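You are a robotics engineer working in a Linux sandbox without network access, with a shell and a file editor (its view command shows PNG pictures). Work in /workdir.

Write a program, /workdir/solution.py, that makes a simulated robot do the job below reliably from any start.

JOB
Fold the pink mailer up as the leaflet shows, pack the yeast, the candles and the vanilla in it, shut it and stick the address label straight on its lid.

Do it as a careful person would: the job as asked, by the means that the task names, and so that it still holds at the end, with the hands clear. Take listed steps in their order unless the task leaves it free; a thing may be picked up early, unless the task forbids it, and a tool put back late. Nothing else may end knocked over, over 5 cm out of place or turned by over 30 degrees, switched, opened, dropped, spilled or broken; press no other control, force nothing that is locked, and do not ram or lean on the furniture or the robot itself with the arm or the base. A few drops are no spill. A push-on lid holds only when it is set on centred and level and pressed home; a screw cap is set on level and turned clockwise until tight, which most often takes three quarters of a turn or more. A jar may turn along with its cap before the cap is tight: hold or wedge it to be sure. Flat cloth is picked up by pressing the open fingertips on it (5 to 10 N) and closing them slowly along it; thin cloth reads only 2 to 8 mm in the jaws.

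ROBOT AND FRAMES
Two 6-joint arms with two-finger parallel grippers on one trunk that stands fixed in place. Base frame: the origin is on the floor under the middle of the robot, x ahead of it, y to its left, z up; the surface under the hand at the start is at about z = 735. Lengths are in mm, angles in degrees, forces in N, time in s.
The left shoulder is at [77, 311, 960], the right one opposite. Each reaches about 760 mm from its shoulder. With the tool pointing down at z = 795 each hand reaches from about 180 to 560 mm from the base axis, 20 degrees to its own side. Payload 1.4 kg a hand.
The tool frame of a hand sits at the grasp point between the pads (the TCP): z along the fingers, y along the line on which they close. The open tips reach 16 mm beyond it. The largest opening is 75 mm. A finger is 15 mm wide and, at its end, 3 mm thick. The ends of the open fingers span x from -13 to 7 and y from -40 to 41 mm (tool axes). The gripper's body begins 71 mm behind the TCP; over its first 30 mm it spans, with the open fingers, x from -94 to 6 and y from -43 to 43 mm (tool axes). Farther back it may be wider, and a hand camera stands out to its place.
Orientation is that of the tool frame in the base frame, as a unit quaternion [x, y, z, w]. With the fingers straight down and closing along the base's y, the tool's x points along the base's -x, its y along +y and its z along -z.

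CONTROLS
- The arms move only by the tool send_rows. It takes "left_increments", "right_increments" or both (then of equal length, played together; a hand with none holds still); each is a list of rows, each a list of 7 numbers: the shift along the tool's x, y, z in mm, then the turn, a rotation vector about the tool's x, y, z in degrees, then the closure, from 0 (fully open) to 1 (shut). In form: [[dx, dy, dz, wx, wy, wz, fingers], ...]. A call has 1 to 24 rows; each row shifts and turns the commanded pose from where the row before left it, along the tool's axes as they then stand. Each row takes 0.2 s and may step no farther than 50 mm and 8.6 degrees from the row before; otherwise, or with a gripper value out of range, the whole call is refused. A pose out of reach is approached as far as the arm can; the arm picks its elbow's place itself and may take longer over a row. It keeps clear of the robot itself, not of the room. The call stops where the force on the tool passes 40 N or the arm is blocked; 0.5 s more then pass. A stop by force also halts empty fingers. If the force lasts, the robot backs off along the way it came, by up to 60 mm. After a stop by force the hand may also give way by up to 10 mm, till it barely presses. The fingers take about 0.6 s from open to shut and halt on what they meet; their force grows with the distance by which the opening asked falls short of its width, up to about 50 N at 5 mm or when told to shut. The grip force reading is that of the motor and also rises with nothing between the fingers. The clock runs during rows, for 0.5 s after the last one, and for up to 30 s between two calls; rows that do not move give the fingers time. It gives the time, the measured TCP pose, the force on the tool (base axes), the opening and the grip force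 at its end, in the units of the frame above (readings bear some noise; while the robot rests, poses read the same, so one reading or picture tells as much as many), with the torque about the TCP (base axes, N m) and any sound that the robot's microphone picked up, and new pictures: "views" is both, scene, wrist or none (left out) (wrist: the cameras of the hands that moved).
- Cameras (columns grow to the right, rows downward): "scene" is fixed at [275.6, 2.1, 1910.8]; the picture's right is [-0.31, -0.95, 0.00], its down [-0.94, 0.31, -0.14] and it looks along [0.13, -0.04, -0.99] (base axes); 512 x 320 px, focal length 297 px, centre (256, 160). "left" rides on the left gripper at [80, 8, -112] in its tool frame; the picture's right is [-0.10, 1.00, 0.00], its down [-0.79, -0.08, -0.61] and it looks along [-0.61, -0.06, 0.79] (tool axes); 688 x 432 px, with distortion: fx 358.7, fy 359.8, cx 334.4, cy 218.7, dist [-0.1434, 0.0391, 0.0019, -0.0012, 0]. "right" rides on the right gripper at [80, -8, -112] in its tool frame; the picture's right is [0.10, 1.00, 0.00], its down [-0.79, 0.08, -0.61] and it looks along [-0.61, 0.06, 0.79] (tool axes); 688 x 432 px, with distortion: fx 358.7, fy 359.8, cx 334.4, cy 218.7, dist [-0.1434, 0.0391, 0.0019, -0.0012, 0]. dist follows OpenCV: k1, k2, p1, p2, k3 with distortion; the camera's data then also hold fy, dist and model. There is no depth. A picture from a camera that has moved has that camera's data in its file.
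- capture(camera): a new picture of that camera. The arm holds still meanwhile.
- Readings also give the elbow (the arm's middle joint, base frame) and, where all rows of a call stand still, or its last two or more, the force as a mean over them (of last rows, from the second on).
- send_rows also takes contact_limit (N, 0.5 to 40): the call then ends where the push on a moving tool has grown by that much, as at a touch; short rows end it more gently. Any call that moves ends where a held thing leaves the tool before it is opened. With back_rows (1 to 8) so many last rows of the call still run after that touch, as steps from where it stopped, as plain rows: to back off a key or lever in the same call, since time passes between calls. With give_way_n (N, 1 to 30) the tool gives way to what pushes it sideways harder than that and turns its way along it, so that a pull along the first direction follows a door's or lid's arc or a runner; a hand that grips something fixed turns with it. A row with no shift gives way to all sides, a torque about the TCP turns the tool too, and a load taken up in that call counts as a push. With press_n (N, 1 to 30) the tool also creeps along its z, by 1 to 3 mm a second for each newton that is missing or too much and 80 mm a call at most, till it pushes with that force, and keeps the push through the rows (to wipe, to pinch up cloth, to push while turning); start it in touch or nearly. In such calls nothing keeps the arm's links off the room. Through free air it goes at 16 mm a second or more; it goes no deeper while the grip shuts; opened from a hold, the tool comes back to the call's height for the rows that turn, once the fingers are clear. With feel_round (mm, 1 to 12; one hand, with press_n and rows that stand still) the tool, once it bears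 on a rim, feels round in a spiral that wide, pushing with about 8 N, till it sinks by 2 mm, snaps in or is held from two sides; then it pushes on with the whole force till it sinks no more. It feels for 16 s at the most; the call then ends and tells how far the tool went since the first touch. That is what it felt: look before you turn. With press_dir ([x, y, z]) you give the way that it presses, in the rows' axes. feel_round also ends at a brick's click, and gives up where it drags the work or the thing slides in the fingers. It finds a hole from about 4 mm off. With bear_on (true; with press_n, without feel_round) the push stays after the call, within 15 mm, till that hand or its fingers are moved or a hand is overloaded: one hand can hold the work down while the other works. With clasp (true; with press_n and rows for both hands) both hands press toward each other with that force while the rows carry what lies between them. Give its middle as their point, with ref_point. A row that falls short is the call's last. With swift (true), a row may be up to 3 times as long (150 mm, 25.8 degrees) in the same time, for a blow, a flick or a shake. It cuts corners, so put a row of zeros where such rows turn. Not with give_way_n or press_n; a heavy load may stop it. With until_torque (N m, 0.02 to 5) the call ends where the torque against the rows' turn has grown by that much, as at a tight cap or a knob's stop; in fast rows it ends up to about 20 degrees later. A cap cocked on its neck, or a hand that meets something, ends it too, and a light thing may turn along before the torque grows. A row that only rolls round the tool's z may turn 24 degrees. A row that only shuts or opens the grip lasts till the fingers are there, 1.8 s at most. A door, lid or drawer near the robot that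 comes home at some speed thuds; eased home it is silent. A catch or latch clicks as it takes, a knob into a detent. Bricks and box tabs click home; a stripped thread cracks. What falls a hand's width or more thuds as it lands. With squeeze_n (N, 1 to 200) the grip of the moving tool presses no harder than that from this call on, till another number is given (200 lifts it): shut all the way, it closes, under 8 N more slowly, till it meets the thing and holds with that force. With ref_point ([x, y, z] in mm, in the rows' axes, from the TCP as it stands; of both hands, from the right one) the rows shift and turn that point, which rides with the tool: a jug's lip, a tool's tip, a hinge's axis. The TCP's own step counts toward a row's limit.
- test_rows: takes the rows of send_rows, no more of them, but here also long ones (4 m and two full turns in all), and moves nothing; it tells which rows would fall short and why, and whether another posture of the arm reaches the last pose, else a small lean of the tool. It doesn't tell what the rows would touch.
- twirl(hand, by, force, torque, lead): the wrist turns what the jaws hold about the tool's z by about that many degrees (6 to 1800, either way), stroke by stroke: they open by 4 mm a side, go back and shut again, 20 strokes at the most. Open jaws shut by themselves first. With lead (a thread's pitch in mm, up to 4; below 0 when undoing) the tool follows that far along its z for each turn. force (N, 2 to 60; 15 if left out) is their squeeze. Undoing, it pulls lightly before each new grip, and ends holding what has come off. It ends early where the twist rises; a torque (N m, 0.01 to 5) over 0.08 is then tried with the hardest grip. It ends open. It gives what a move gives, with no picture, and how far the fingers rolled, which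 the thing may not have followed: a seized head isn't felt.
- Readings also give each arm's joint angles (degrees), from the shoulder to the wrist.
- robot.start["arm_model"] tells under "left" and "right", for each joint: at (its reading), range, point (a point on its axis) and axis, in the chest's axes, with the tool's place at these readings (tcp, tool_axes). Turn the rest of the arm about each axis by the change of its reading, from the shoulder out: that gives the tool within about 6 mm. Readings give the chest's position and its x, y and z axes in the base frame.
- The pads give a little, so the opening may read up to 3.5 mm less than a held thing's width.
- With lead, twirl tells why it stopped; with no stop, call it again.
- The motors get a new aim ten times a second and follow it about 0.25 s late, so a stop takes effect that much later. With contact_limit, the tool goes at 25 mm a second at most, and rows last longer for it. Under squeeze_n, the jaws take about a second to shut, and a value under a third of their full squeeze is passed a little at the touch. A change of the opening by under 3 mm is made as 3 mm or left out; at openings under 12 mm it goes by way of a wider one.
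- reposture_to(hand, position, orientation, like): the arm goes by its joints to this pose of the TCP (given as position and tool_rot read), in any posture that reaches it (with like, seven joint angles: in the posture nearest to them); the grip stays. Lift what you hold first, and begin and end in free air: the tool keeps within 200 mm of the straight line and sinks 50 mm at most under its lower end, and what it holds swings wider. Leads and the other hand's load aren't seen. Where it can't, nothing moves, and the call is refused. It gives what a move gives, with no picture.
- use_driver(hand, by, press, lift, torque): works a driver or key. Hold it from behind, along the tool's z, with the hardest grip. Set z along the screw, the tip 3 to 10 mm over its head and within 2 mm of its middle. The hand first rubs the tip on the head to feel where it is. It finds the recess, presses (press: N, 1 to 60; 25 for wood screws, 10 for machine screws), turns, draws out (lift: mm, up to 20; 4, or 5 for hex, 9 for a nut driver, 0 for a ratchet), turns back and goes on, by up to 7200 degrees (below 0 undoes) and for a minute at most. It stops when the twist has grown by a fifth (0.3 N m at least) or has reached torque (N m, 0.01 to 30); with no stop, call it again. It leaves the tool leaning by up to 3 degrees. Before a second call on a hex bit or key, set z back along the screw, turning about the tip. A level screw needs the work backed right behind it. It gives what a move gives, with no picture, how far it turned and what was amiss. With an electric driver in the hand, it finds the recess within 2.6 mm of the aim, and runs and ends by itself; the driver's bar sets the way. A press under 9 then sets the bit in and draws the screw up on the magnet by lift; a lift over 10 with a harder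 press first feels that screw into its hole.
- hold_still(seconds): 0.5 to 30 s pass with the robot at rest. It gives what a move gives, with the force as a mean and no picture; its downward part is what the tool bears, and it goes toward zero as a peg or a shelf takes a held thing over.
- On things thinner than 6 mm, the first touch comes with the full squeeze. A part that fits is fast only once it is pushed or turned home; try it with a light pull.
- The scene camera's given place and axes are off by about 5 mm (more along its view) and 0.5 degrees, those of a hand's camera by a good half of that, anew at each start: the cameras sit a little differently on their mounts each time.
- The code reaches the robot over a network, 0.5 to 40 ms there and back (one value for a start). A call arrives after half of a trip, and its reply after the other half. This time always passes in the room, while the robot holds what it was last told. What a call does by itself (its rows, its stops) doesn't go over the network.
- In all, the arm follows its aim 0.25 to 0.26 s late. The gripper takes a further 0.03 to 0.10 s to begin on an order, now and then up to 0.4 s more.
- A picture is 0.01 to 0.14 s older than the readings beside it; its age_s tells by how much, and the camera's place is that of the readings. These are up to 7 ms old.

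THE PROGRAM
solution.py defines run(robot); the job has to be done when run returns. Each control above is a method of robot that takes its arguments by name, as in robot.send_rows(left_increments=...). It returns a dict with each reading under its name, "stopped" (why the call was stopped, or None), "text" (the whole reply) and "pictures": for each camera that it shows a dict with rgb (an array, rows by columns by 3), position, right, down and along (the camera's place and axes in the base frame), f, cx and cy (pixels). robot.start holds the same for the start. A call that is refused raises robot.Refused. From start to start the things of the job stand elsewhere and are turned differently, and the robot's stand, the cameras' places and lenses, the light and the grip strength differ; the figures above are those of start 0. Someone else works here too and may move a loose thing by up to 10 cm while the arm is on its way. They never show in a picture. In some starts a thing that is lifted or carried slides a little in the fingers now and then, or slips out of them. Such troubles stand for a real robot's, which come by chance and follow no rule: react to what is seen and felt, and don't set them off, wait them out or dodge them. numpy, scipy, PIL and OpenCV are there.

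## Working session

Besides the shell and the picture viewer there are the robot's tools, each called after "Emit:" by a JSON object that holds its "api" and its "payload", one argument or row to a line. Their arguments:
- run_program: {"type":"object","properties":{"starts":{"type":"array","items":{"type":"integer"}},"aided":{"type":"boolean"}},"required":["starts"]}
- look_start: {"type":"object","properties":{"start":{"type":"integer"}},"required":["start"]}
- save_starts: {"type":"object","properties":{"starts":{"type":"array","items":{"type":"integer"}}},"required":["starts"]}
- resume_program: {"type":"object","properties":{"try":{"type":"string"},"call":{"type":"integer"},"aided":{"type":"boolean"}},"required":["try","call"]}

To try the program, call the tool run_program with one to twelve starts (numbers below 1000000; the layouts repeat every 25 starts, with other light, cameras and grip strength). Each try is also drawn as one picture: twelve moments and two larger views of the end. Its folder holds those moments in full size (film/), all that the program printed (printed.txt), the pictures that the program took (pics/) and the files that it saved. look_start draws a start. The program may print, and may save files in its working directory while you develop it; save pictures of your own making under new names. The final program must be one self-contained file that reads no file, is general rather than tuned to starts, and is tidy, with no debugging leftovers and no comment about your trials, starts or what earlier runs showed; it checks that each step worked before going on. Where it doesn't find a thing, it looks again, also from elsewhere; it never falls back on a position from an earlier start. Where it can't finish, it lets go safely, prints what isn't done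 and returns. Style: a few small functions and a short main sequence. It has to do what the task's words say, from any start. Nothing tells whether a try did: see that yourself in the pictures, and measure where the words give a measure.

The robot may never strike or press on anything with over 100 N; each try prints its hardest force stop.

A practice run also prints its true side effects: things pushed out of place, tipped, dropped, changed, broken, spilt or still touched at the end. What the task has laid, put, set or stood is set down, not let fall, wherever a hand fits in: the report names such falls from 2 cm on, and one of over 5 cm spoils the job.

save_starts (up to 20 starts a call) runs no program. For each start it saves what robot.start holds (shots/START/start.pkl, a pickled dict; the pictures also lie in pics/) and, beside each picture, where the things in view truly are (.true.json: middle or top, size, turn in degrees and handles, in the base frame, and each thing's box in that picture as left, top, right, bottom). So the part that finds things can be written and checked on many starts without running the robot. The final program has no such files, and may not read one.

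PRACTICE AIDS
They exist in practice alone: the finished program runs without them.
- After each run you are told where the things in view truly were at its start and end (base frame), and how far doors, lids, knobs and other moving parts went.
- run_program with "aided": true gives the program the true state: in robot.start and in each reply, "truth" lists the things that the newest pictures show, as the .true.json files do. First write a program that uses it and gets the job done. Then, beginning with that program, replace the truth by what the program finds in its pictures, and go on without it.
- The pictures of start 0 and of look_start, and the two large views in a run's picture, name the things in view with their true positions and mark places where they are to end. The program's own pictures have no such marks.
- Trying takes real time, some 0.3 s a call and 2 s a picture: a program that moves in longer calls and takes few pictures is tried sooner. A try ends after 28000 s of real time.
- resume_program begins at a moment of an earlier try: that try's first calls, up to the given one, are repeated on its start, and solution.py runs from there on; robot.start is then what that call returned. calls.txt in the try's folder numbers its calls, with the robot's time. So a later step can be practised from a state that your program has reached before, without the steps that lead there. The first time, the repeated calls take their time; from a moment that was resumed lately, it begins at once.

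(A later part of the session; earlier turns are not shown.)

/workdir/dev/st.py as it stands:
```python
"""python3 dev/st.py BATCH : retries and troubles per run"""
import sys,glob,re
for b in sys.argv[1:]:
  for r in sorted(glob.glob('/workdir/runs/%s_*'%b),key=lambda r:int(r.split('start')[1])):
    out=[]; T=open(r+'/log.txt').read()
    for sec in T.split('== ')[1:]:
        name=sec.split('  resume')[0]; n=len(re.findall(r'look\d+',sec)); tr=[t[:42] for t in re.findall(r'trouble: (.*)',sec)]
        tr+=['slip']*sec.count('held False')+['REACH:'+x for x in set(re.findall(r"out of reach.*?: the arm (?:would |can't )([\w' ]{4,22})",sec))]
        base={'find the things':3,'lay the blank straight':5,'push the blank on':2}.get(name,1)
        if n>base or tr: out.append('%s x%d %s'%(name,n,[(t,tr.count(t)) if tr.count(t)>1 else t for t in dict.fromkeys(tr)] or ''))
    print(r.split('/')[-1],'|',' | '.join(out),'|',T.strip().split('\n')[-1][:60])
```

```bash
cd /workdir && ls && wc -l src/* && python3 dev/st.py 086 | cut -c1-220
```

```text
dev
last.sh
mk.sh
pics
pics.sh
runs
shots
solution.py
src
src_078
src_079
src_086
start0
tmp
  390 src/a_core.py
   52 src/b_blank.py
  144 src/c2_look.py
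  228 src/c_see.py
  144 src/d2_set.py
  234 src/d_fold.py
  163 src/e_pack.py
  110 src/f_lid.py
   61 src/g_label.py
  189 src/h_main.py
 1715 total
086_start0 | crease the left wall x4 [('slip', 3)] | crease the right wall x4 [('slip', 3)] | lift the lid x2 ['the back wall slipped out of the fingers', 'slip'] | lock the right wall x4 ['stopped in row 16 (right hand)
086_start1 | crease the left wall x4 [('slip', 4)] | FAILED crease the left wall #290 the fold stays at -0 degree
086_start2 | crease the left wall x3 [('slip', 2)] | crease the right wall x2 ['slip'] | lift the lid x3 [('the back wall slipped out of the fingers', 2), ('slip', 2)] | turn the box x2  | END t=1600 M467,-31 y25 t0 flap
086_start3 | lay the blank straight x8  | crease the left wall x5 [('slip', 2)] | crease the right wall x3 [('slip', 2)] | lift the lid x3 [('the back wall slipped out of the fingers', 2), ('slip', 2)] | turn the box x2 
086_start4 | crease the left wall x4 [('slip', 4)] | FAILED crease the left wall #344 the fold stays at -2 degree
086_start7 | crease the left wall x2 ['slip'] | crease the right wall x4 [('slip', 4)] | FAILED crease the right wall #343 the fold stays at -0 degre
086_start10 | lay the blank straight x7  | crease the left wall x3 [('slip', 2)] | crease the right wall x2 ['slip'] | turn the box x2  | END t=1686 M484,-41 y21 t0 flap=88 lid=91 wL=89 wR=89
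086_start12 | lay the blank straight x9  | crease the left wall x3 [('slip', 3)] | turn in the left back ear x3  | turn the box x2  | END t=1641 M459,-33 y18 t0 flap=88 lid=91 wL=89 wR=89
086_start13 | crease the left wall x2 ['slip'] | crease the right wall x4 [('slip', 4)] | FAILED crease the right wall #357 the fold stays at -0 degre
086_start14 | crease the right wall x3 [('slip', 2)] | shut the lid x4  | turn the box x2  | END t=1585 M469,-32 y25 t0 flap=88 lid=91 wL=93 wR=95
086_start20 | crease the left wall x4 [('slip', 4)] | FAILED crease the left wall #315 the fold stays at -1 degree
086_start24 | crease the right wall x2 ['slip'] | lift the lid x2 ['the back wall slipped out of the fingers', 'slip'] | shut the lid x2  | turn the box x2  | END t=1490 M471,-31 y20 t0 flap=88 lid=91 wL=93 wR=93
```

```bash
cd /workdir && cat src/d_fold.py
```

```text
def hold(bot, arm, box, spot, R, force=20, height=130):
    """Press something to the table with closed fingers."""
    arm.use()
    side, at = box.toward(arm), vec(*spot)
    bot.travel(arm, side(at + height * Z, R), grip=1)
    bot.go(arm, side(at + 15 * Z, R))
    bot.go(arm, side(at, R), side(at, R, -force * Z), step=5)


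def clamp(bot, arm, box, spot, R):
    """Hold the box down by one of its walls."""
    side, at = box.toward(arm), vec(*spot)
    arm.use()
    bot.travel(arm, side(at + 80 * Z, R), grip=0.4)
    bot.land(arm, side(at, R), 35 * Z)
    bot.jaws(arm, 0, rows=5, squeeze_n=40)
    if arm.width < 1:
        raise Failed("the wall was missed")
    bot.go(arm, side(at, R, -16 * Z), step=5)
    show(bot, arm, side, 'clamped')


def crease(bot, arm, box, hinge, out, length, R, angle):
    """Break a flat panel's crease: one finger presses by the hinge, the other grips the free edge, and the hand rolls."""
    side, out, press = box.toward(arm), vec(*out, 0), -23 * Z
    inner = -arm.side * np.sign(R[:, 1] @ out) * Y
    opening = min(75, length + 6)
    middle, level = vec(*hinge, CARD / 2) + out * (length + 3 - opening / 2), turn(np.cross(out, Z), -2.5) @ R
    arm.use()
    bot.travel(arm, side(middle + 100 * Z, level), grip=1 - opening / 75)
    bot.land(arm, side(middle + 9 * Z, level))
    bot.go(arm, side(middle, level), side(middle, level, press), step=4)
    arm.use(inner * opening * 0.36)  # both fingers now touch, and the inner one takes over most of the push
    p, R, _ = arm.pose
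    print('  level', np.degrees(rotvec(side(Z, level).R.T @ R)), side.local(p))
    bot.go(arm, *[Pose(p, R, press)] * 2)
    bot.jaws(arm, length - 10, rows=5, squeeze_n=10)
    show(bot, arm, side, 'pinched')
    arm.use(inner * (arm.width / 2 + 4.5))
    pivot, axis = arm.aim.p, np.cross(side.axes @ out, Z)
    for roll, squeeze in ((5, 10), (17, 15), (angle, 20)):
        bot.go(arm, Pose(pivot, turn(axis, roll) @ R, press), step=4, squeeze_n=squeeze)
    bot.wait(2)
    show(bot, arm, side, 'rolled')
    held = arm.width > length - 8.5
    rolled = turn(axis, 0.7 * (angle - 14)) @ R
    bot.go(arm, Pose(pivot, rolled, press), Pose(pivot + 3 * Z, rolled), step=5)
    bot.go(arm, Pose(pivot + 3 * Z - 25 * rolled[:, 2], rolled), step=8, grip=1 - min(75, length + 5) / 75, squeeze_n=200)
    bot.go(arm, Pose(pivot + side.axes @ vec(10, 70, 110), R))
    arm.use()
    arm.busy = False
    return held


# How a fingertip pushes each panel round. A row gives, for one angle of the fold: the tip's place on the flat
# blank and its distance behind the panel, the hand's bearing and leans, the push, and the jaws' opening.
STROKES = {
    "back": [(10, 262, 70, 26, 180, -33, 46, 0.3, 0), (45, 258, 60, 24, 180, -30, 48, 1.2, 0),
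             (70, 272, 60, 16, 180, -20, 48, 1.3, 0), (90, 270, 60, 7, 180, -12, 50, 1.3, 0), (140, 270, 60, 4, 180, 0, 50, 1.4, 0)],
    "front": [(12, -130, 60, 10, 90, -20, 25, 0, 0), (22, -127, 60, 13, 90, -20, 25, 0.5, 0), (45, -124, 60, 9.5, 90, -20, 25, 3.5, 0),
              (62, -121, 60, 7, 90, -21, 25, 4, 0), (76, -114, 60, 5, 90, -21, 25, 4, 0), (90, -110, 60, 3.5, 90, -22, 25, 4.5, 0),
              (132, -110, 60, 3, 90, -14, 25, 5, 0), (150, -112, 60, 3, 90, -8, 22, 11, 0)],
    "back ear": [(-15, 90, 140, 8, 195, -10, 48, 0, 0), (20, 90, 139, 4, 200, -10, 48, 2, 0),
                 (90, 90, 137, 4, 220, -25, 42, 2, 0), (150, 90, 139, 2, 240, -38, 28, 2, 0), (160, 90, 140, 2, 244, -38, 25, 2, 0)],
    "side": [(14, 24, 237, 12, 180, -20, 25, 0, 0), (22, 24, 234, 16, 180, -22, 25, 0.3, 0), (52, 24, 226, 10, 180, -34, 22, 1.2, 0),
             (82, 24, 224, 4, 180, -44, 15, 1.3, 0), (97, 24, 224, 4, 180, -44, 10, 1.3, 72), (128, 24, 224, 4, 180, -44, 14, 2, 72),
             (154, 24, 224, 3, 180, -44, 21, 3, 72), (167, 24, 224, 2, 180, -44, 23, 3, 62), (180, 25, 223, 1, 180, -44, 21, 3.5, 59),
             (213, 28, 222, 0, 180, -44, 10, 5, 50), (240, 30, 224, 0, 180, -42, 2, 4, 38), (255, 30, 224, 0, 180, -42, -2, 2, 27),
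             (270, 30, 224, 0, 180, -42, -2, 0, 14)],
}
ROLLING = 185  # from this angle of the side stroke on, the second finger keeps the outer wall upright


def stroke_pose(side, name, folds, angle):
    """The hand's pose and opening at one angle of a stroke, and the directions in which the card then holds the hand."""
    keys = np.array(STROKES[name])
    u, v, behind, bearing, ahead, outward, push, opening = (np.interp(angle, keys[:, 0], k) for k in keys.T[1:])
    tool, pull, held = hand(bearing, ahead, outward), 0, [Y]
    if name == "back":
        R, t = lift({"back": angle, "lid": min(8, angle / 6)}, "flap")
    elif name == "front":
        R, t = lift({name: angle}, name)
    elif name == "back ear":
        R, t = lift({**folds, (name, 1): angle}, (name, 1))
        held = []
    elif folds["inner"] > 70 and angle < ROLLING:  # rolled in before: the second finger first puts the outer wall back up
        R, t = lift({("outer", 1): min(90, angle - ROLLING + 100)}, ("outer", 1))
        tool = turn(X, np.interp(angle, (125, ROLLING), (-42, -22))) @ hand(180, -44, 0)
        return side(R @ vec(u, 154, 0) + t - 37 * tool[:, 1], tool, np.interp(angle, (135, 175), (0, 4)) * R[:, 2]), 74, [side.axes @ X]
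    else:
        top = np.interp(angle, (22, 52, 213, 270), (0, 9, 13, 70))
        outer = np.clip(angle - top - max(26, min(70, folds["inner"] + 5)), 0, 90)
        R, t = lift({("outer", 1): outer, ("top", 1): top, ("inner", 1): angle - outer - top}, ("inner", 1))
        tool, held = turn(X, -outward) @ hand(bearing, ahead, 0), [X, Y] if angle >= ROLLING else [X]
        pull = np.interp(angle, (110, 140, 170, 182, 213, 240, 262), (0, 2, 2, 3.5, 6, 5, 1)) * (Y + 0.5 * (angle >= ROLLING) * Z)
    tip = R @ vec(u, v, -behind) + t + tool[:, 1] * np.sign(tool[1, 1]) * opening / 2
    tip[2] = max(tip[2], 11)
    return side(tip, tool, push * R[:, 2] - pull), opening, [side.axes @ d for d in held]


def stroke(bot, arm, box, name, folds, start, top, away):
    """Come in from `away` and push a panel round from start to top degrees."""
    side = box.toward(arm)
    arm.use()
    p, R, _ = stroke_pose(side, name, folds, start)[0]
    near = p + side.axes @ away
    bot.travel(arm, Pose(vec(*near[:2], max(near[2] + 30, TABLE + 130)), R), grip=1)
    bot.go(arm, Pose(near + 30 * Z, R), Pose(near + 12 * Z, R))
    arm.sync()
    bot.go(arm, Pose(near, R), Pose(p, R), step=9)
    arm.sync()
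    unloaded = arm.bias.copy()
    for angle in [*np.linspace(start, top, round((top - start) / 13) + 1)[1:], top, top]:
        pose, opening, held = stroke_pose(side, name, folds, angle)
        if len(held) > 1 and unloaded is not None:
            arm.bias, unloaded = unloaded, None
        for _ in range(4):
            bot.go(arm, pose, step=12, grip=1 - opening / 75, squeeze_n=10)
            push = without(pose.f, held)
            lag = (pose.p - arm.pose.p) @ push / max(0.1, norm(push))
            show(bot, arm, side, '%s %d' % (name, angle), pose)
            arm.sync(*held)
            if lag < 4.5:
                break
        else:
            raise Failed(f"the {name} panel did not give way")


def relax(bot, arm, box, name, folds, top, away):
    """Let a panel spring back gently and leave it."""
    side = box.toward(arm)
    angles = np.linspace(top, 0.7 * (top - 20) - 15, 7)[1:]
    poses = [stroke_pose(side, name, folds, angle)[0] for angle in angles]
    arm.bias *= 0
    bot.go(arm, *[Pose(p, R, f * share) for (p, R, f), share in zip(poses, (0.8, 0.6, 0.4, 0.2, 0, 0))], step=12)
    bot.go(arm, Pose(poses[-1].p + side.axes @ away, poses[-1].R))
    show(bot, arm, side, name + ' left')
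    rise(bot, arm)


def turn_ear(bot, arm, box, start, splayed):
    """Take a front ear that stands at start degrees by its top edge, and turn it in well past square. One that is splayed back is swept up first."""
    side = box.toward(arm)

    def at(angle, above=0):
        R, t = lift({"front": 87, ("front ear", 1): angle}, ("front ear", 1))
        tool = lift({"front": 87, ("front ear", 1): max(angle, 30)}, ("front ear", 1))[0] @ turn(Z, 10) @ frame(X, -Y)
        return side(R @ vec(-114, 126, CARD / 2) + t + above * Z, tool)

    gripped = max(start, 30)
    arm.use()
    p, R, _ = at(start)
    p = p + splayed * side.axes @ vec(-12, -23, 0)
    bot.travel(arm, Pose(p + 90 * Z, R), grip=0 if splayed else 0.2)
    bot.land(arm, Pose(p, R), 35 * Z)
    if splayed:
        bot.go(arm, at(gripped), step=6, grip=0.4)
    bot.go(arm, *[at(gripped)] * 3, step=6, grip=1, squeeze_n=20)
    show(bot, arm, side, 'gripped')
    bot.go(arm, *map(at, np.linspace(gripped, 156, 13)[1:]))
    bot.wait(4)
    show(bot, arm, side, 'turned')
    bot.go(arm, *map(at, (135, 115, 95)))
    bot.jaws(arm, 22, squeeze_n=200)
    bot.go(arm, at(95, 40), at(95, 100))
    show(bot, arm, side, 'ear left')
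    rise(bot, arm)


def anchor(bot, arm, box, back):
    """Pull the back wall upright by one of its ears, and hold the mailer down by it."""
    side = box.toward(arm)

    def at(wall, ear, above=0, press=0):
        R, t = lift({"back": wall, ("back ear", 1): ear}, ("back ear", 1))
        tool = hand(180, 48 - wall, 0)
        return side(R @ vec(98, 136, CARD / 2) + t - above * tool[:, 2], tool, -press * Z)

    arm.use()
    bot.travel(arm, at(back, 78, 110), grip=0.35)
    bot.land(arm, at(back, 78), 35 * Z)
    bot.jaws(arm, 0, squeeze_n=40)
    show(bot, arm, side, 'gripped')
    if arm.width < 1:
        raise Failed("the back ear was missed")
    bot.go(arm, at(85, 88, press=4), at(85.5, 88, press=11), step=4)
    show(bot, arm, side, 'anchored')


def seat(bot, arm, box):
    """Push the rolled-in wall flat with one finger and press on its top with the palm till the tabs click."""
    side, clicks = box.toward(arm), bot.clicks

    def at(height, out=0, press=0):
        return side((-42, 95.3, height), hand(180, -45, 0), (0, out, -press))

    bot.jaws(arm, 18, squeeze_n=200)
    arm.use((47, 0, -47))
    arm.bias *= 0
    bot.go(arm, at(30, 3), step=5)
    tab(bot, arm, 'leant')
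    bot.jaws(arm, 10.8)
    for out in (7, 8, 6, 9, 7):
        with tolerating():
            bot.go(arm, at(17, out - 1, 4), at(17, out, 12), at(17, out, 29), step=3)
            bot.wait(2)
            tab(bot, arm, 'pressed')
            bot.go(arm, at(17, 1, 29), step=3)
            bot.wait(1.5)
        tab(bot, arm, 'eased')
        if bot.clicks >= clicks + 2:
            break
    else:
        raise Failed("the side wall's tabs did not click")
    bot.go(arm, at(17, 0, 12), step=3)
    tab(bot, arm, 'seated')


def fold_side(bot, arm, box, outer, inner):
    """Raise a side wall whose two panels are bent by these angles, roll it in over the ears and lock it."""
    if outer < 8 and inner < 35:
        start, away = 14, 18 * Y
    else:
        start, away = outer - 13 + (inner if inner <= 70 else ROLLING - 100), vec(0, 14, 4)
    stroke(bot, arm, box, "side", {"inner": inner}, start, 240, away)
    bot.go(arm, *[stroke_pose(box.toward(arm), "side", {"inner": inner}, 262)[0]] * 5, step=4, grip=1, squeeze_n=25)
    bot.jaws(arm, 0, squeeze_n=45)
    bot.wait(2)
    tab(bot, arm, 'pinched')
    if not 7 < arm.width < 12:
        raise Failed("the side wall did not roll in over the ears")
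    seat(bot, arm, box)
```

```bash
cd /workdir && cat src/h_main.py; cat dev/dt.py
```

```text
def crease_side(bot, arm, helper, box, attempt):
    crease(bot, arm, box.place, (20, 174 + (0, 3, -2, 5)[attempt]), (0, 1), 67, hand(180, -15, 0), 44.5)
    box["inner", arm.side] = 21


def lift_back(bot, arm, helper, box, attempt):
    """Raise the back wall and lid part way, which leaves room to push the mailer on from the robot."""
    if box["back"] < 13:
        if not crease(bot, arm, box.place, (64.5 + (0, -2.5, 2.5, -4)[attempt], 119), (1, 0), 65.5, hand(90, 0, 0), 54.5):
            raise Failed("the back wall slipped out of the fingers")
    hold(bot, helper, box.place, (5, 10, CARD), hand(90, -20, 15))
    stroke(bot, arm, box.place, "back", {}, 10, 90, 40 * Y)
    bot.wait(2)
    relax(bot, arm, box.place, "back", {}, 90, vec(0, 60, 20))
    box["back"] = 41


def crease_front(bot, arm, helper, box, attempt):
    crease(bot, arm, box.place, (-61.5 - (0, 3, -2, 5)[attempt], 60), (-1, 0), 69, hand(90, 0, 18), 43.5)
    box["front"] = 20


def raise_front(bot, arm, helper, box, attempt):
    top = 147 if box["front"] < 70 else 152
    hold(bot, helper, box.place, (32, 30, CARD), hand(90, 0, 35))
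    stroke(bot, arm, box.place, "front", {}, max(12, box["front"] - 12), top, -20 * X)
    bot.wait(5)
    relax(bot, arm, box.place, "front", {}, top, vec(-15, 0, 20))
    box["front"], box["front ear", LEFT], box["front ear", RIGHT] = 86, -14, -14


def raise_back(bot, arm, helper, box, attempt):
    hold(bot, helper, box.place, (-5, 150, CARD), hand(180, 0, 40))
    stroke(bot, arm, box.place, "back", {}, box["back"] - 8, 136, 40 * Y)
    bot.wait(5)
    relax(bot, arm, box.place, "back", {}, 136, vec(0, 60, 20))
    box["back"] = 76


def turn_back_ear(bot, arm, helper, box, attempt):
    hold(bot, helper, box.place, (0, 22, CARD), hand(90, 0, 30), height=170)
    stroke(bot, arm, box.place, "back ear", {"back": 69}, -15, 157 + attempt, vec(5, 45, 35))
    bot.wait(4)
    relax(bot, arm, box.place, "back ear", {"back": 69}, 157, vec(0, 30, 40))
    box["back"], box["back ear", arm.side] = 66, 89


def turn_front_ear(bot, arm, helper, box, attempt):
    ear = box["front ear", arm.side]
    hold(bot, helper, box.place, (0, 135, CARD), hand(90, 0, 35), force=15)
    turn_ear(bot, arm, box.place, ear if ear > 45 else 0, attempt > 0 and ear <= 45)
    box["front ear", arm.side] = 89


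def lock_side(bot, arm, helper, box, attempt):
    if box["outer", helper.side] > 85:
        clamp(bot, helper, box.place, (-15, 95, 50), hand(180, -29, 0))
    else:
        anchor(bot, helper, box.place, box["back"])
    outer, inner = box["outer", arm.side], box["top", arm.side] + box["inner", arm.side]
    box["outer", arm.side], box["top", arm.side], box["inner", arm.side] = 90, 30, 90
    fold_side(bot, arm, box.place, outer, inner)
    for name in ("front ear", "back ear", "outer", "top", "inner"):
        box[name, arm.side] = 90
    box["front"] = box["back"] = 90


def clamp_front(bot, arm, box):
    clamp(bot, arm, box.place, (-61.5, 45, 46), hand(90, 0, 48))


def turn_flap(bot, arm, helper, box, attempt):
    clamp_front(bot, helper, box)
    bend_flap(bot, arm, box.place)
    box["flap"], box["lid"] = 66, -9


def turn_wing(bot, arm, helper, box, attempt):
    clamp_front(bot, helper, box)
    fold_wing(bot, arm, box.place)
    box["wing", arm.side] = 92


def shut(bot, arm, helper, box, attempt):
    shut_lid(bot, arm, box.place, box["lid"])
    box["lid"], box["flap"] = 91, 88


def folding(action, side, panel, least=None, also=()):
    """A step in which the hand on one side repeats an action till a look shows the panel bent by at least that angle.

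    With no angle given, the action itself tells whether it has worked.
    """

    def step(bot, table):
        box = table.box
        for attempt in range(4):
            if max(box["outer", LEFT], box["outer", RIGHT]) < 10 and not at_station(table, 1.5):
                bring_to_station(bot, table)
            arm, helper = bot.arms[::side or (LEFT if box.state[1] > bot.origin[1] else RIGHT)]
            sure = False
            with tolerating():
                action(bot, arm, helper, box, attempt)
                sure = not least
            let_go(bot, arm)
            let_go(bot, helper)
            expected = box[panel]
            look(bot, box, bot.arms, [] if sure else [panel, *also])
            if sure or least and box[panel] >= least - attempt:
                if expected > 80:
                    box[panel] = expected
                return
        raise Failed(f"the fold stays at {box[panel]:.0f} degrees")

    return step


def settle(bot, table):
    bring_to_station(bot, table)
    calibrate(bot, table.box)


def push_on(bot, table):
    table.station[0] = bot.origin[0] + 408
    bring_to_station(bot, table)


def swing(bot, table):
    """Turn the shut box so that the label hand can meet it square."""
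    table.station = vec(bot.origin[0] + 455, table.station[1] + 15, 24)
    bring_to_station(bot, table, 2.5)


def label_box(bot, table):
    box, label, (left, right) = table.box, table.label, bot.arms
    for _ in range(4):
        views = (see_from(bot, right, label.place.world(75 * Z), label.place(Z, hand(90, lean, 0)).R, (250,)) for lean in (-45, -30, -15, 0))
        if not spot(next(filter(None, views), None), label, label.state[:2], 40, label.state[2] + np.arange(-20, 21, 10)):
            find(bot, table, label)
        cart(bot, label, 'label')
        R, place = pinch_axes(right, label.place), Place(*box.place.world(-20 * Y)[:2], box.state[2])
        print('skew', np.degrees(rotvec(R @ hand(90, -45, 0).T)))
        with tolerating():
            take_label(bot, right, label.place, R)
            bot.travel(right, peeled(place, R, 125, 72))
            if not spot(see(bot), label, label.state[:2], 15, label.state[2:]):
                break
        let_go(bot, right)
    else:
        raise Failed("the label did not come off the feeder")
    keep(bot, 'held', left, box)
    stick_label(bot, right, left, place, R)
    lookout(bot, right, box)
    dab(bot, left, place)
    look(bot, box)
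    keep(bot, 'stuck', left, box)
    stuck = Block("white", 85, 60, 71, 71)
    print('stuck', spot(see(bot), stuck, place.origin[:2], 25, place.heading + vec(-12, 0, 12)))
    cart(bot, stuck, 'stuck')


LEFT, RIGHT, NEARER = 1, -1, 0
STEPS = {
    "find the things": survey,
    "move the cartons aside": clear_station,
    "lay the blank straight": settle,
    "crease the left wall": folding(crease_side, LEFT, ("inner", LEFT), 14),
    "crease the right wall": folding(crease_side, RIGHT, ("inner", RIGHT), 14),
    "lift the lid": folding(lift_back, NEARER, "back", 30),
    "push the blank on": push_on,
    "crease the front wall": folding(crease_front, NEARER, "front", 14),
    "raise the front wall": folding(raise_front, NEARER, "front", 76),
    "raise the back wall": folding(raise_back, NEARER, "back", 69),
    "turn in the left back ear": folding(turn_back_ear, LEFT, ("back ear", LEFT), 70),
    "turn in the right back ear": folding(turn_back_ear, RIGHT, ("back ear", RIGHT), 70),
    "turn in the left front ear": folding(turn_front_ear, LEFT, ("front ear", LEFT), 60),
    "turn in the right front ear": folding(turn_front_ear, RIGHT, ("front ear", RIGHT), 60),
    "lock the left wall": folding(lock_side, LEFT, ("outer", LEFT), also=[("inner", LEFT)]),
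    "lock the right wall": folding(lock_side, RIGHT, ("outer", RIGHT), also=[("inner", RIGHT)]),
    "pack the cartons": pack,
    "bend the flap": folding(turn_flap, LEFT, "flap", 42),
    "fold the left wing": folding(turn_wing, LEFT, ("wing", LEFT), 80),
    "fold the right wing": folding(turn_wing, RIGHT, ("wing", RIGHT), 80),
    "shut the lid": folding(shut, NEARER, "lid", 85, ["flap"]),
    "turn the box": swing,
    "stick on the label": label_box,
}


np.set_printoptions(precision=1, suppress=True, linewidth=200)
import pickle,time,traceback,glob
LONG={'front':'front wall','back':'back wall','lid':'lid','flap':'tuck flap'}; ABBR={'front':'F','back':'B','lid':'lid','flap':'flap'}
for s_,w_ in((1,'left'),(-1,'right')):
    for k_,l_,a_ in(('front ear','front ear','e%sF'),('back ear','back ear','e%sB'),('wing','lid wing','w%s'),('outer','outer wall','%so'),('top','wall top','%st'),('inner','inner wall','%si')):
        LONG[k_,s_]=w_+' '+l_; ABBR[k_,s_]=a_%w_[0].upper()
SHORT={'pink mailer '+LONG[k]:ABBR[k] for k in LONG}
D=dict(calls=0,T={},age={},off=(np.zeros(2),np.zeros(2),0.),truth=False,looks=0,table=None,verbose=True)
_print=print
def print(*a):
    with open('log.txt','a') as f: _print(*a,file=f)
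def ang(n):
    t=D['T'].get('pink mailer '+LONG[n]); return t['now'] if t else 0.
def toworld(x,y,h):
    a,b,d=D['off']; return np.r_[b+(turn(Z,d)@vec(x-a[0],y-a[1],0))[:2],wrap(h+d)]
def truebox(raw=False):
    T,A=D['T'],D['age']; l,r='pink mailer left wall top','pink mailer right wall top'
    if A.get('pink mailer',-1)>=min(A.get(l,-1),A.get(r,-1)): t=T['pink mailer']; v=(*t['centre'][:2],t['yaw']+90)
    else: l,r=vec(*T[l]['pivot']),vec(*T[r]['pivot']); v=(*(l+r)[:2]/2,math.degrees(math.atan2(r[0]-l[0],l[1]-r[1])))
    return vec(*v) if raw else toworld(*v)
def tr(b):
    o=[]; done=all(ang((k,s))>80 for k in('top',) for s in(1,-1))
    for t in b.last.get('truth') or []:
        if 'now' in t and abs(t['now'])>1.9 and not(done and 86<t['now']<94 and ('wall' in t['name'] or 'ear' in t['name'])): o.append('%s=%.0f'%(SHORT.get(t['name'],t['name']),t['now']))
    return ' '.join(['M%.0f,%.0f y%.0f t%s'%(*truebox(),D['T'].get('pink mailer',{}).get('tilt'))]+sorted(o)) if D['T'] else ''
def show(b,arm,F,tag='',aim=None):
    i=lambda v:','.join('%.0f'%x for x in v)
    print('  #%d'%D['calls'],tag,arm.name[0],'tip',i(F.local(arm.pose.p)),'err',i(F.local(arm.pose.p)-F.local((aim or arm.aim).p)),'F',i(F.axes.T@arm.force),'w',arm.width,tr(b))
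def tab(b,arm,tag):
    if not D['T']: return
    a,t,i=[ang((k,arm.side)) for k in('outer','top','inner')]
    r=np.radians(np.cumsum([a,t,i])); y=98.5+np.cos(r)@[69,7,68.5]; z=np.sin(r)@[69,7,68.5]
    print('  #%d'%D['calls'],tag,'w',arm.width,'F',arm.force,'at',Place(*truebox()).toward(arm).local(arm.pose.p),a,t,i,'tab %.1f %.1f'%(y,z),'clicks',b.clicks)
NAMES={'yellow':'yeast','blue':'candles','green':'vanilla','white':'address label'}
def cart(b,c,tag):
    t=D['T'].get(NAMES[c.colour])
    if not t: return
    w=toworld(*t['centre'][:2],t['yaw']+90); M=Place(*truebox())
    print('  #%d'%D['calls'],tag,t['name'],'est',c.state,'off',c.state[:2]-w[:2],'%.1f'%wrap(c.state[2]-w[2],180),'z',t['centre'][2],'tilt',t['tilt'],'w',b.left.width,'inbox',M.local(vec(*w[:2],0))[:2],'%.0f'%wrap(w[2]-M.heading,180))
def lab(b,arm,P,tag):
    t=D['T'].get('address label')
    if not t: return
    w=toworld(*t['centre'][:2],t['yaw']+90)
    print('  #%d'%D['calls'],tag,'tip',P.local(arm.pose.p),'F',arm.force,'w',arm.width,P.local(vec(*w[:2],t['centre'][2])),'yaw %.1f'%wrap(w[2]-P.heading),'tilt',t['tilt'],t['foot_top_z'])
KEEP=('q_aim','push','bias','lag','grip','point','cal','sent','q','reading','width','force','busy','adrift')
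def armstate(a): return {k:(tuple(v) if isinstance(v,Pose) else v if np.isscalar(v) else v.copy()) for k in KEEP for v in[getattr(a,k)]}
def setarm(a,d): a.__dict__.update({k:Pose(*v) if isinstance(v,tuple) else v for k,v in d.items()})
def things(t): return [t.box,t.label,t.feeder,*t.cartons.values()]
SEEN=[]
_see,_look,_adjust=see,look,adjust
def see(b,arm=None):
    v=_see(b,arm); p=dict(D['cap']['pictures'][arm.name if arm else 'scene']); p['rgb']=cv2.imencode('.png',np.asarray(p['rgb']))[1]
    SEEN.append((p,[armstate(a) for a in b.arms],arm.name if arm else None)); return v
def keep(b,name,arm,box):
    SEEN.clear(); lookout(b,arm,box); see(b); t=D['T'].get('address label')
    pickle.dump((SEEN,box.state,t and (toworld(*t['centre'][:2],t['yaw']+90),t),name),open(name+'.pkl','wb'))
def adjust(arm,views,box):
    s=_adjust(arm,views,box); print('cal',arm.name,len(views),'%.2f'%s,arm.cal)
    if D['T']: t=truebox(True); D['off']=(t[:2],box.state[:2].copy(),wrap(box.state[2]-t[2]))
    return s
_crease=crease
def crease(*a):
    h=_crease(*a); print('  held',h); return h
def look(b,box,arms=(),loose=()):
    SEEN.clear(); before=box.state.copy(); t0=time.time(); err=None
    try: _look(b,box,arms,loose)
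    except Failed as e: err=e
    D['looks']+=1; true=np.r_[truebox(),[ang(n) for n in FOLDS]] if D['T'] else None
    pickle.dump((SEEN,before,true,D['step'],loose),open('look%02d.pkl'%D['looks'],'wb'))
    if D['T']:
        d=wrap(box.state-true)
        print('#%d look%d'%(D['calls'],D['looks']),box.state[:3],'off',d[:3],' '.join('%s=%.0f%s'%(ABBR[n],t,'(%+.0f)'%e if abs(e)>2.5 else '') for n,t,e in zip(FOLDS,true[3:],d[3:]) if abs(t)>1.9 or abs(e)>2.5),err or '')
        if D['truth'] and D['step'] not in list(STEPS)[:3]: box.state=true; err=None
    else: print('#%d look%d'%(D['calls'],D['looks']),box.state,err or '')
    if err: raise err
    return box.place
def devrun(robot,resume=None,stop=None,truth=False,steps=None):
    class Shim: pass
    steps=steps or STEPS; s=Shim(); table=Table(); first=0; points={}
    if resume:
        run_=glob.glob('/workdir/runs/%s*'%resume)[0]; s.start=pickle.load(open(run_+'/start.pkl','rb')); points=pickle.load(open(run_+'/points.pkl','rb'))
        name=min(points,key=lambda k:(round(abs(points[k]['t']-robot.start['time_s']),1),-points[k]['i'])); P=points[name]; print('resume',name,P['t'],robot.start['time_s'])
        first=list(steps).index(name); points={k:v for k,v in points.items() if v['i']<P['i']}
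    else: s.start=robot.start
    pickle.dump(dict(s.start),open('start.pkl','wb')); b=Bot(s); note=b.note
    def rec(r):
        note(r)
        for t in r.get('truth') or []: D['T'][t['name']]=t; D['age'][t['name']]=D['calls']
        for l in r['text'].split('\n'):
            if 'out of reach' in l or l and not l.startswith(('left','right','time_s','chest','truth','stops so','picture','scene')): print('  #%d TEXT'%D['calls'],l.replace('approached as far as the arm can: ','')[:170])
    b.note=rec; rec({**robot.start,'text':''})
    if resume:
        for a,d in zip(b.arms,P['arms']): setarm(a,d)
        for t,v in zip(things(table),P['things']): t.state=v
        table.edge,table.station=P['table']; D.update(P['D'])
    class Count:
        Refused=getattr(robot,'Refused',Exception)
        def capture(s,camera):
            D['calls']+=1; D['cap']=r=robot.capture(camera=camera)
            for t in r.get('truth') or []: D['T'][t['name']]=t; D['age'][t['name']]=D['calls']
            return r
        def __getattr__(s,n):
            D['calls']+=1; return getattr(robot,n)
    b.robot=Count(); D['truth']=truth; D['bot']=b; D['table']=table
    for i,(n,step) in list(enumerate(steps.items()))[first:]:
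        D['step']=n
        points[n]=dict(i=i,t=b.last['time_s'],arms=[armstate(a) for a in b.arms],things=[t.state.copy() for t in things(table)],table=(table.edge,table.station),D=pickle.loads(pickle.dumps({k:D[k] for k in('calls','T','age','off','looks')})))
        pickle.dump(points,open('points.pkl','wb')); print('== %s  resume call %d  t=%.0f'%(n,D['calls']+1,b.last['time_s']))
        if n==stop: break
        try: step(b,table)
        except Failed as e:
            print('FAILED',n,'#%d'%D['calls'],e,[f.name for f in traceback.extract_tb(e.__traceback__)][1:],tr(b)); _print('FAILED',n,e); return
        if i==0:
            print('edge',table.edge,'station',table.station)
            for c in things(table)[3:]+[table.label]: cart(b,c,'found')
    print('END t=%.0f'%b.last['time_s'],tr(b))
```

```bash
cd /workdir && sed -n '/^def crease/,/^# How/p' src_079/d_fold.py; ls runs/080_start1 | head -30; grep -n "crease_side" -A3 src_079/h_main.py | head; sed -n '/== crease the left/,/== lift/p' runs/086_start1/log.txt | cut -c1-200
```

```text
def crease(bot, arm, box, hinge, out, length, R, angle, squeeze):
    """Break a flat panel's crease: one finger presses by the hinge, the other grips the free edge, and the hand rolls."""
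    side, out = box.toward(arm), vec(*out, 0)
    axis, press = np.cross(out, Z), -23 * Z
    inner = -arm.side * np.sign(R[:, 1] @ out)
    opening = min(75, length + 6)
    pivot, level = vec(*hinge, CARD) + out * (length - opening), turn(axis, -2.5) @ R
    arm.use(Y * inner * (opening / 2 + 3))
    bot.travel(arm, side(pivot + 100 * Z, level), grip=1 - opening / 75)
    bot.land(arm, side(pivot + 8 * Z, level))
    bot.go(arm, side(pivot, level), side(pivot, level, press), step=4)
    bot.jaws(arm, length - 9, rows=5, squeeze_n=10)
    show(bot, arm, side, 'pinched')
    arm.use(Y * inner * (arm.width / 2 + 4.5))
    pivot[:2] = side.local(arm.aim.p)[:2]
    bot.go(arm, side(pivot, turn(axis, 2) @ R, press), step=3)
    rolled = turn(axis, angle) @ R
    bot.go(arm, side(pivot, rolled, press), step=4, squeeze_n=squeeze)
    bot.wait(2)
    show(bot, arm, side, 'rolled')
    held = arm.width > length - 8
    rolled = turn(axis, 0.7 * (angle - 14)) @ R
    bot.go(arm, side(pivot, rolled, press), side(pivot + 3 * Z, rolled), step=5)
    bot.go(arm, side(pivot + 3 * Z - 25 * rolled[:, 2], rolled), step=8, grip=1 - min(75, length + 5) / 75, squeeze_n=200)
    bot.go(arm, side(pivot + 110 * Z, R))
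    arm.use()
    arm.busy = False
    return held


# How a fingertip pushes each panel round. A row gives, for one angle of the fold: the tip's place on the flat
3:def crease_side(bot, arm, helper, box, attempt):
4-    crease(bot, arm, box.place, (0, 174 + (0, 3, -2, 5)[attempt]), (0, 1), 67, hand(180, -15, 0), 42, 20)
5-    box["inner", arm.side] = 21
6-
--
163:    "crease the left wall": folding(crease_side, LEFT, ("inner", LEFT), 14),
164:    "crease the right wall": folding(crease_side, RIGHT, ("inner", RIGHT), 14),
165-    "lift the lid": folding(lift_back, RIGHT, "back", 30),
166-    "push the blank on": push_on,
167-    "crease the front wall": folding(crease_front, RIGHT, "front", 14),
== crease the left wall  resume call 210  t=275
  level [ 0.4  1.1 -0.2] [ 15.3 180.5   3.5]
  #216 pinched l tip 15,183,4 err -0,3,1 F 2,-1,17 w 69.8 M390,-30 y1 t0
  #220 rolled l tip 17,166,1 err 1,-1,-4 F 1,1,21 w 54.9 M390,-29 y1 t0
  held False
#230 look8 [388.9 -27.5   1.5] off [0.2 1.1 0.2]  
  level [0.5 0.6 0.4] [ 15.4 182.7   3.2]
  #235 pinched l tip 15,184,4 err -1,1,1 F 2,-0,20 w 68.8 M389,-26 y1 t0
  #239 rolled l tip 17,169,2 err 1,-0,-3 F 2,1,23 w 57.0 M389,-26 y1 t0
  held False
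#249 look9 [387.6 -24.3   1.4] off [-0.   1.3  0.2]  
  level [ 0.1  0.8 -0.2] [ 15.8 178.    3.7]
  #256 pinched l tip 16,179,4 err -0,1,1 F 3,-0,15 w 73.2 M388,-25 y1 t0
  #260 rolled l tip 19,161,-0 err 3,-1,-5 F 1,1,22 w 56.1 M388,-24 y1 t0
  held False
#270 look10 [386.9 -22.8   1.7] off [-0.7  0.8 -0.5]  
  level [ 0.2  0.9 -0.2] [ 18.2 185.2   2.9]
  #276 pinched l tip 18,185,3 err -0,-0,0 F 0,0,23 w 66.0 M387,-22 y2 t0
  #280 rolled l tip 20,172,2 err 1,-1,-2 F 0,-0,26 w 56.7 M387,-22 y2 t0
  held False
#290 look11 [386.8 -22.8   1.7] off [-0.8  0.8 -0.5]  
FAILED crease the left wall #290 the fold stays at -0 degrees ['step'] M388,-24 y2 t0ls: cannot access 'runs/080_start1': No such file or directory
```

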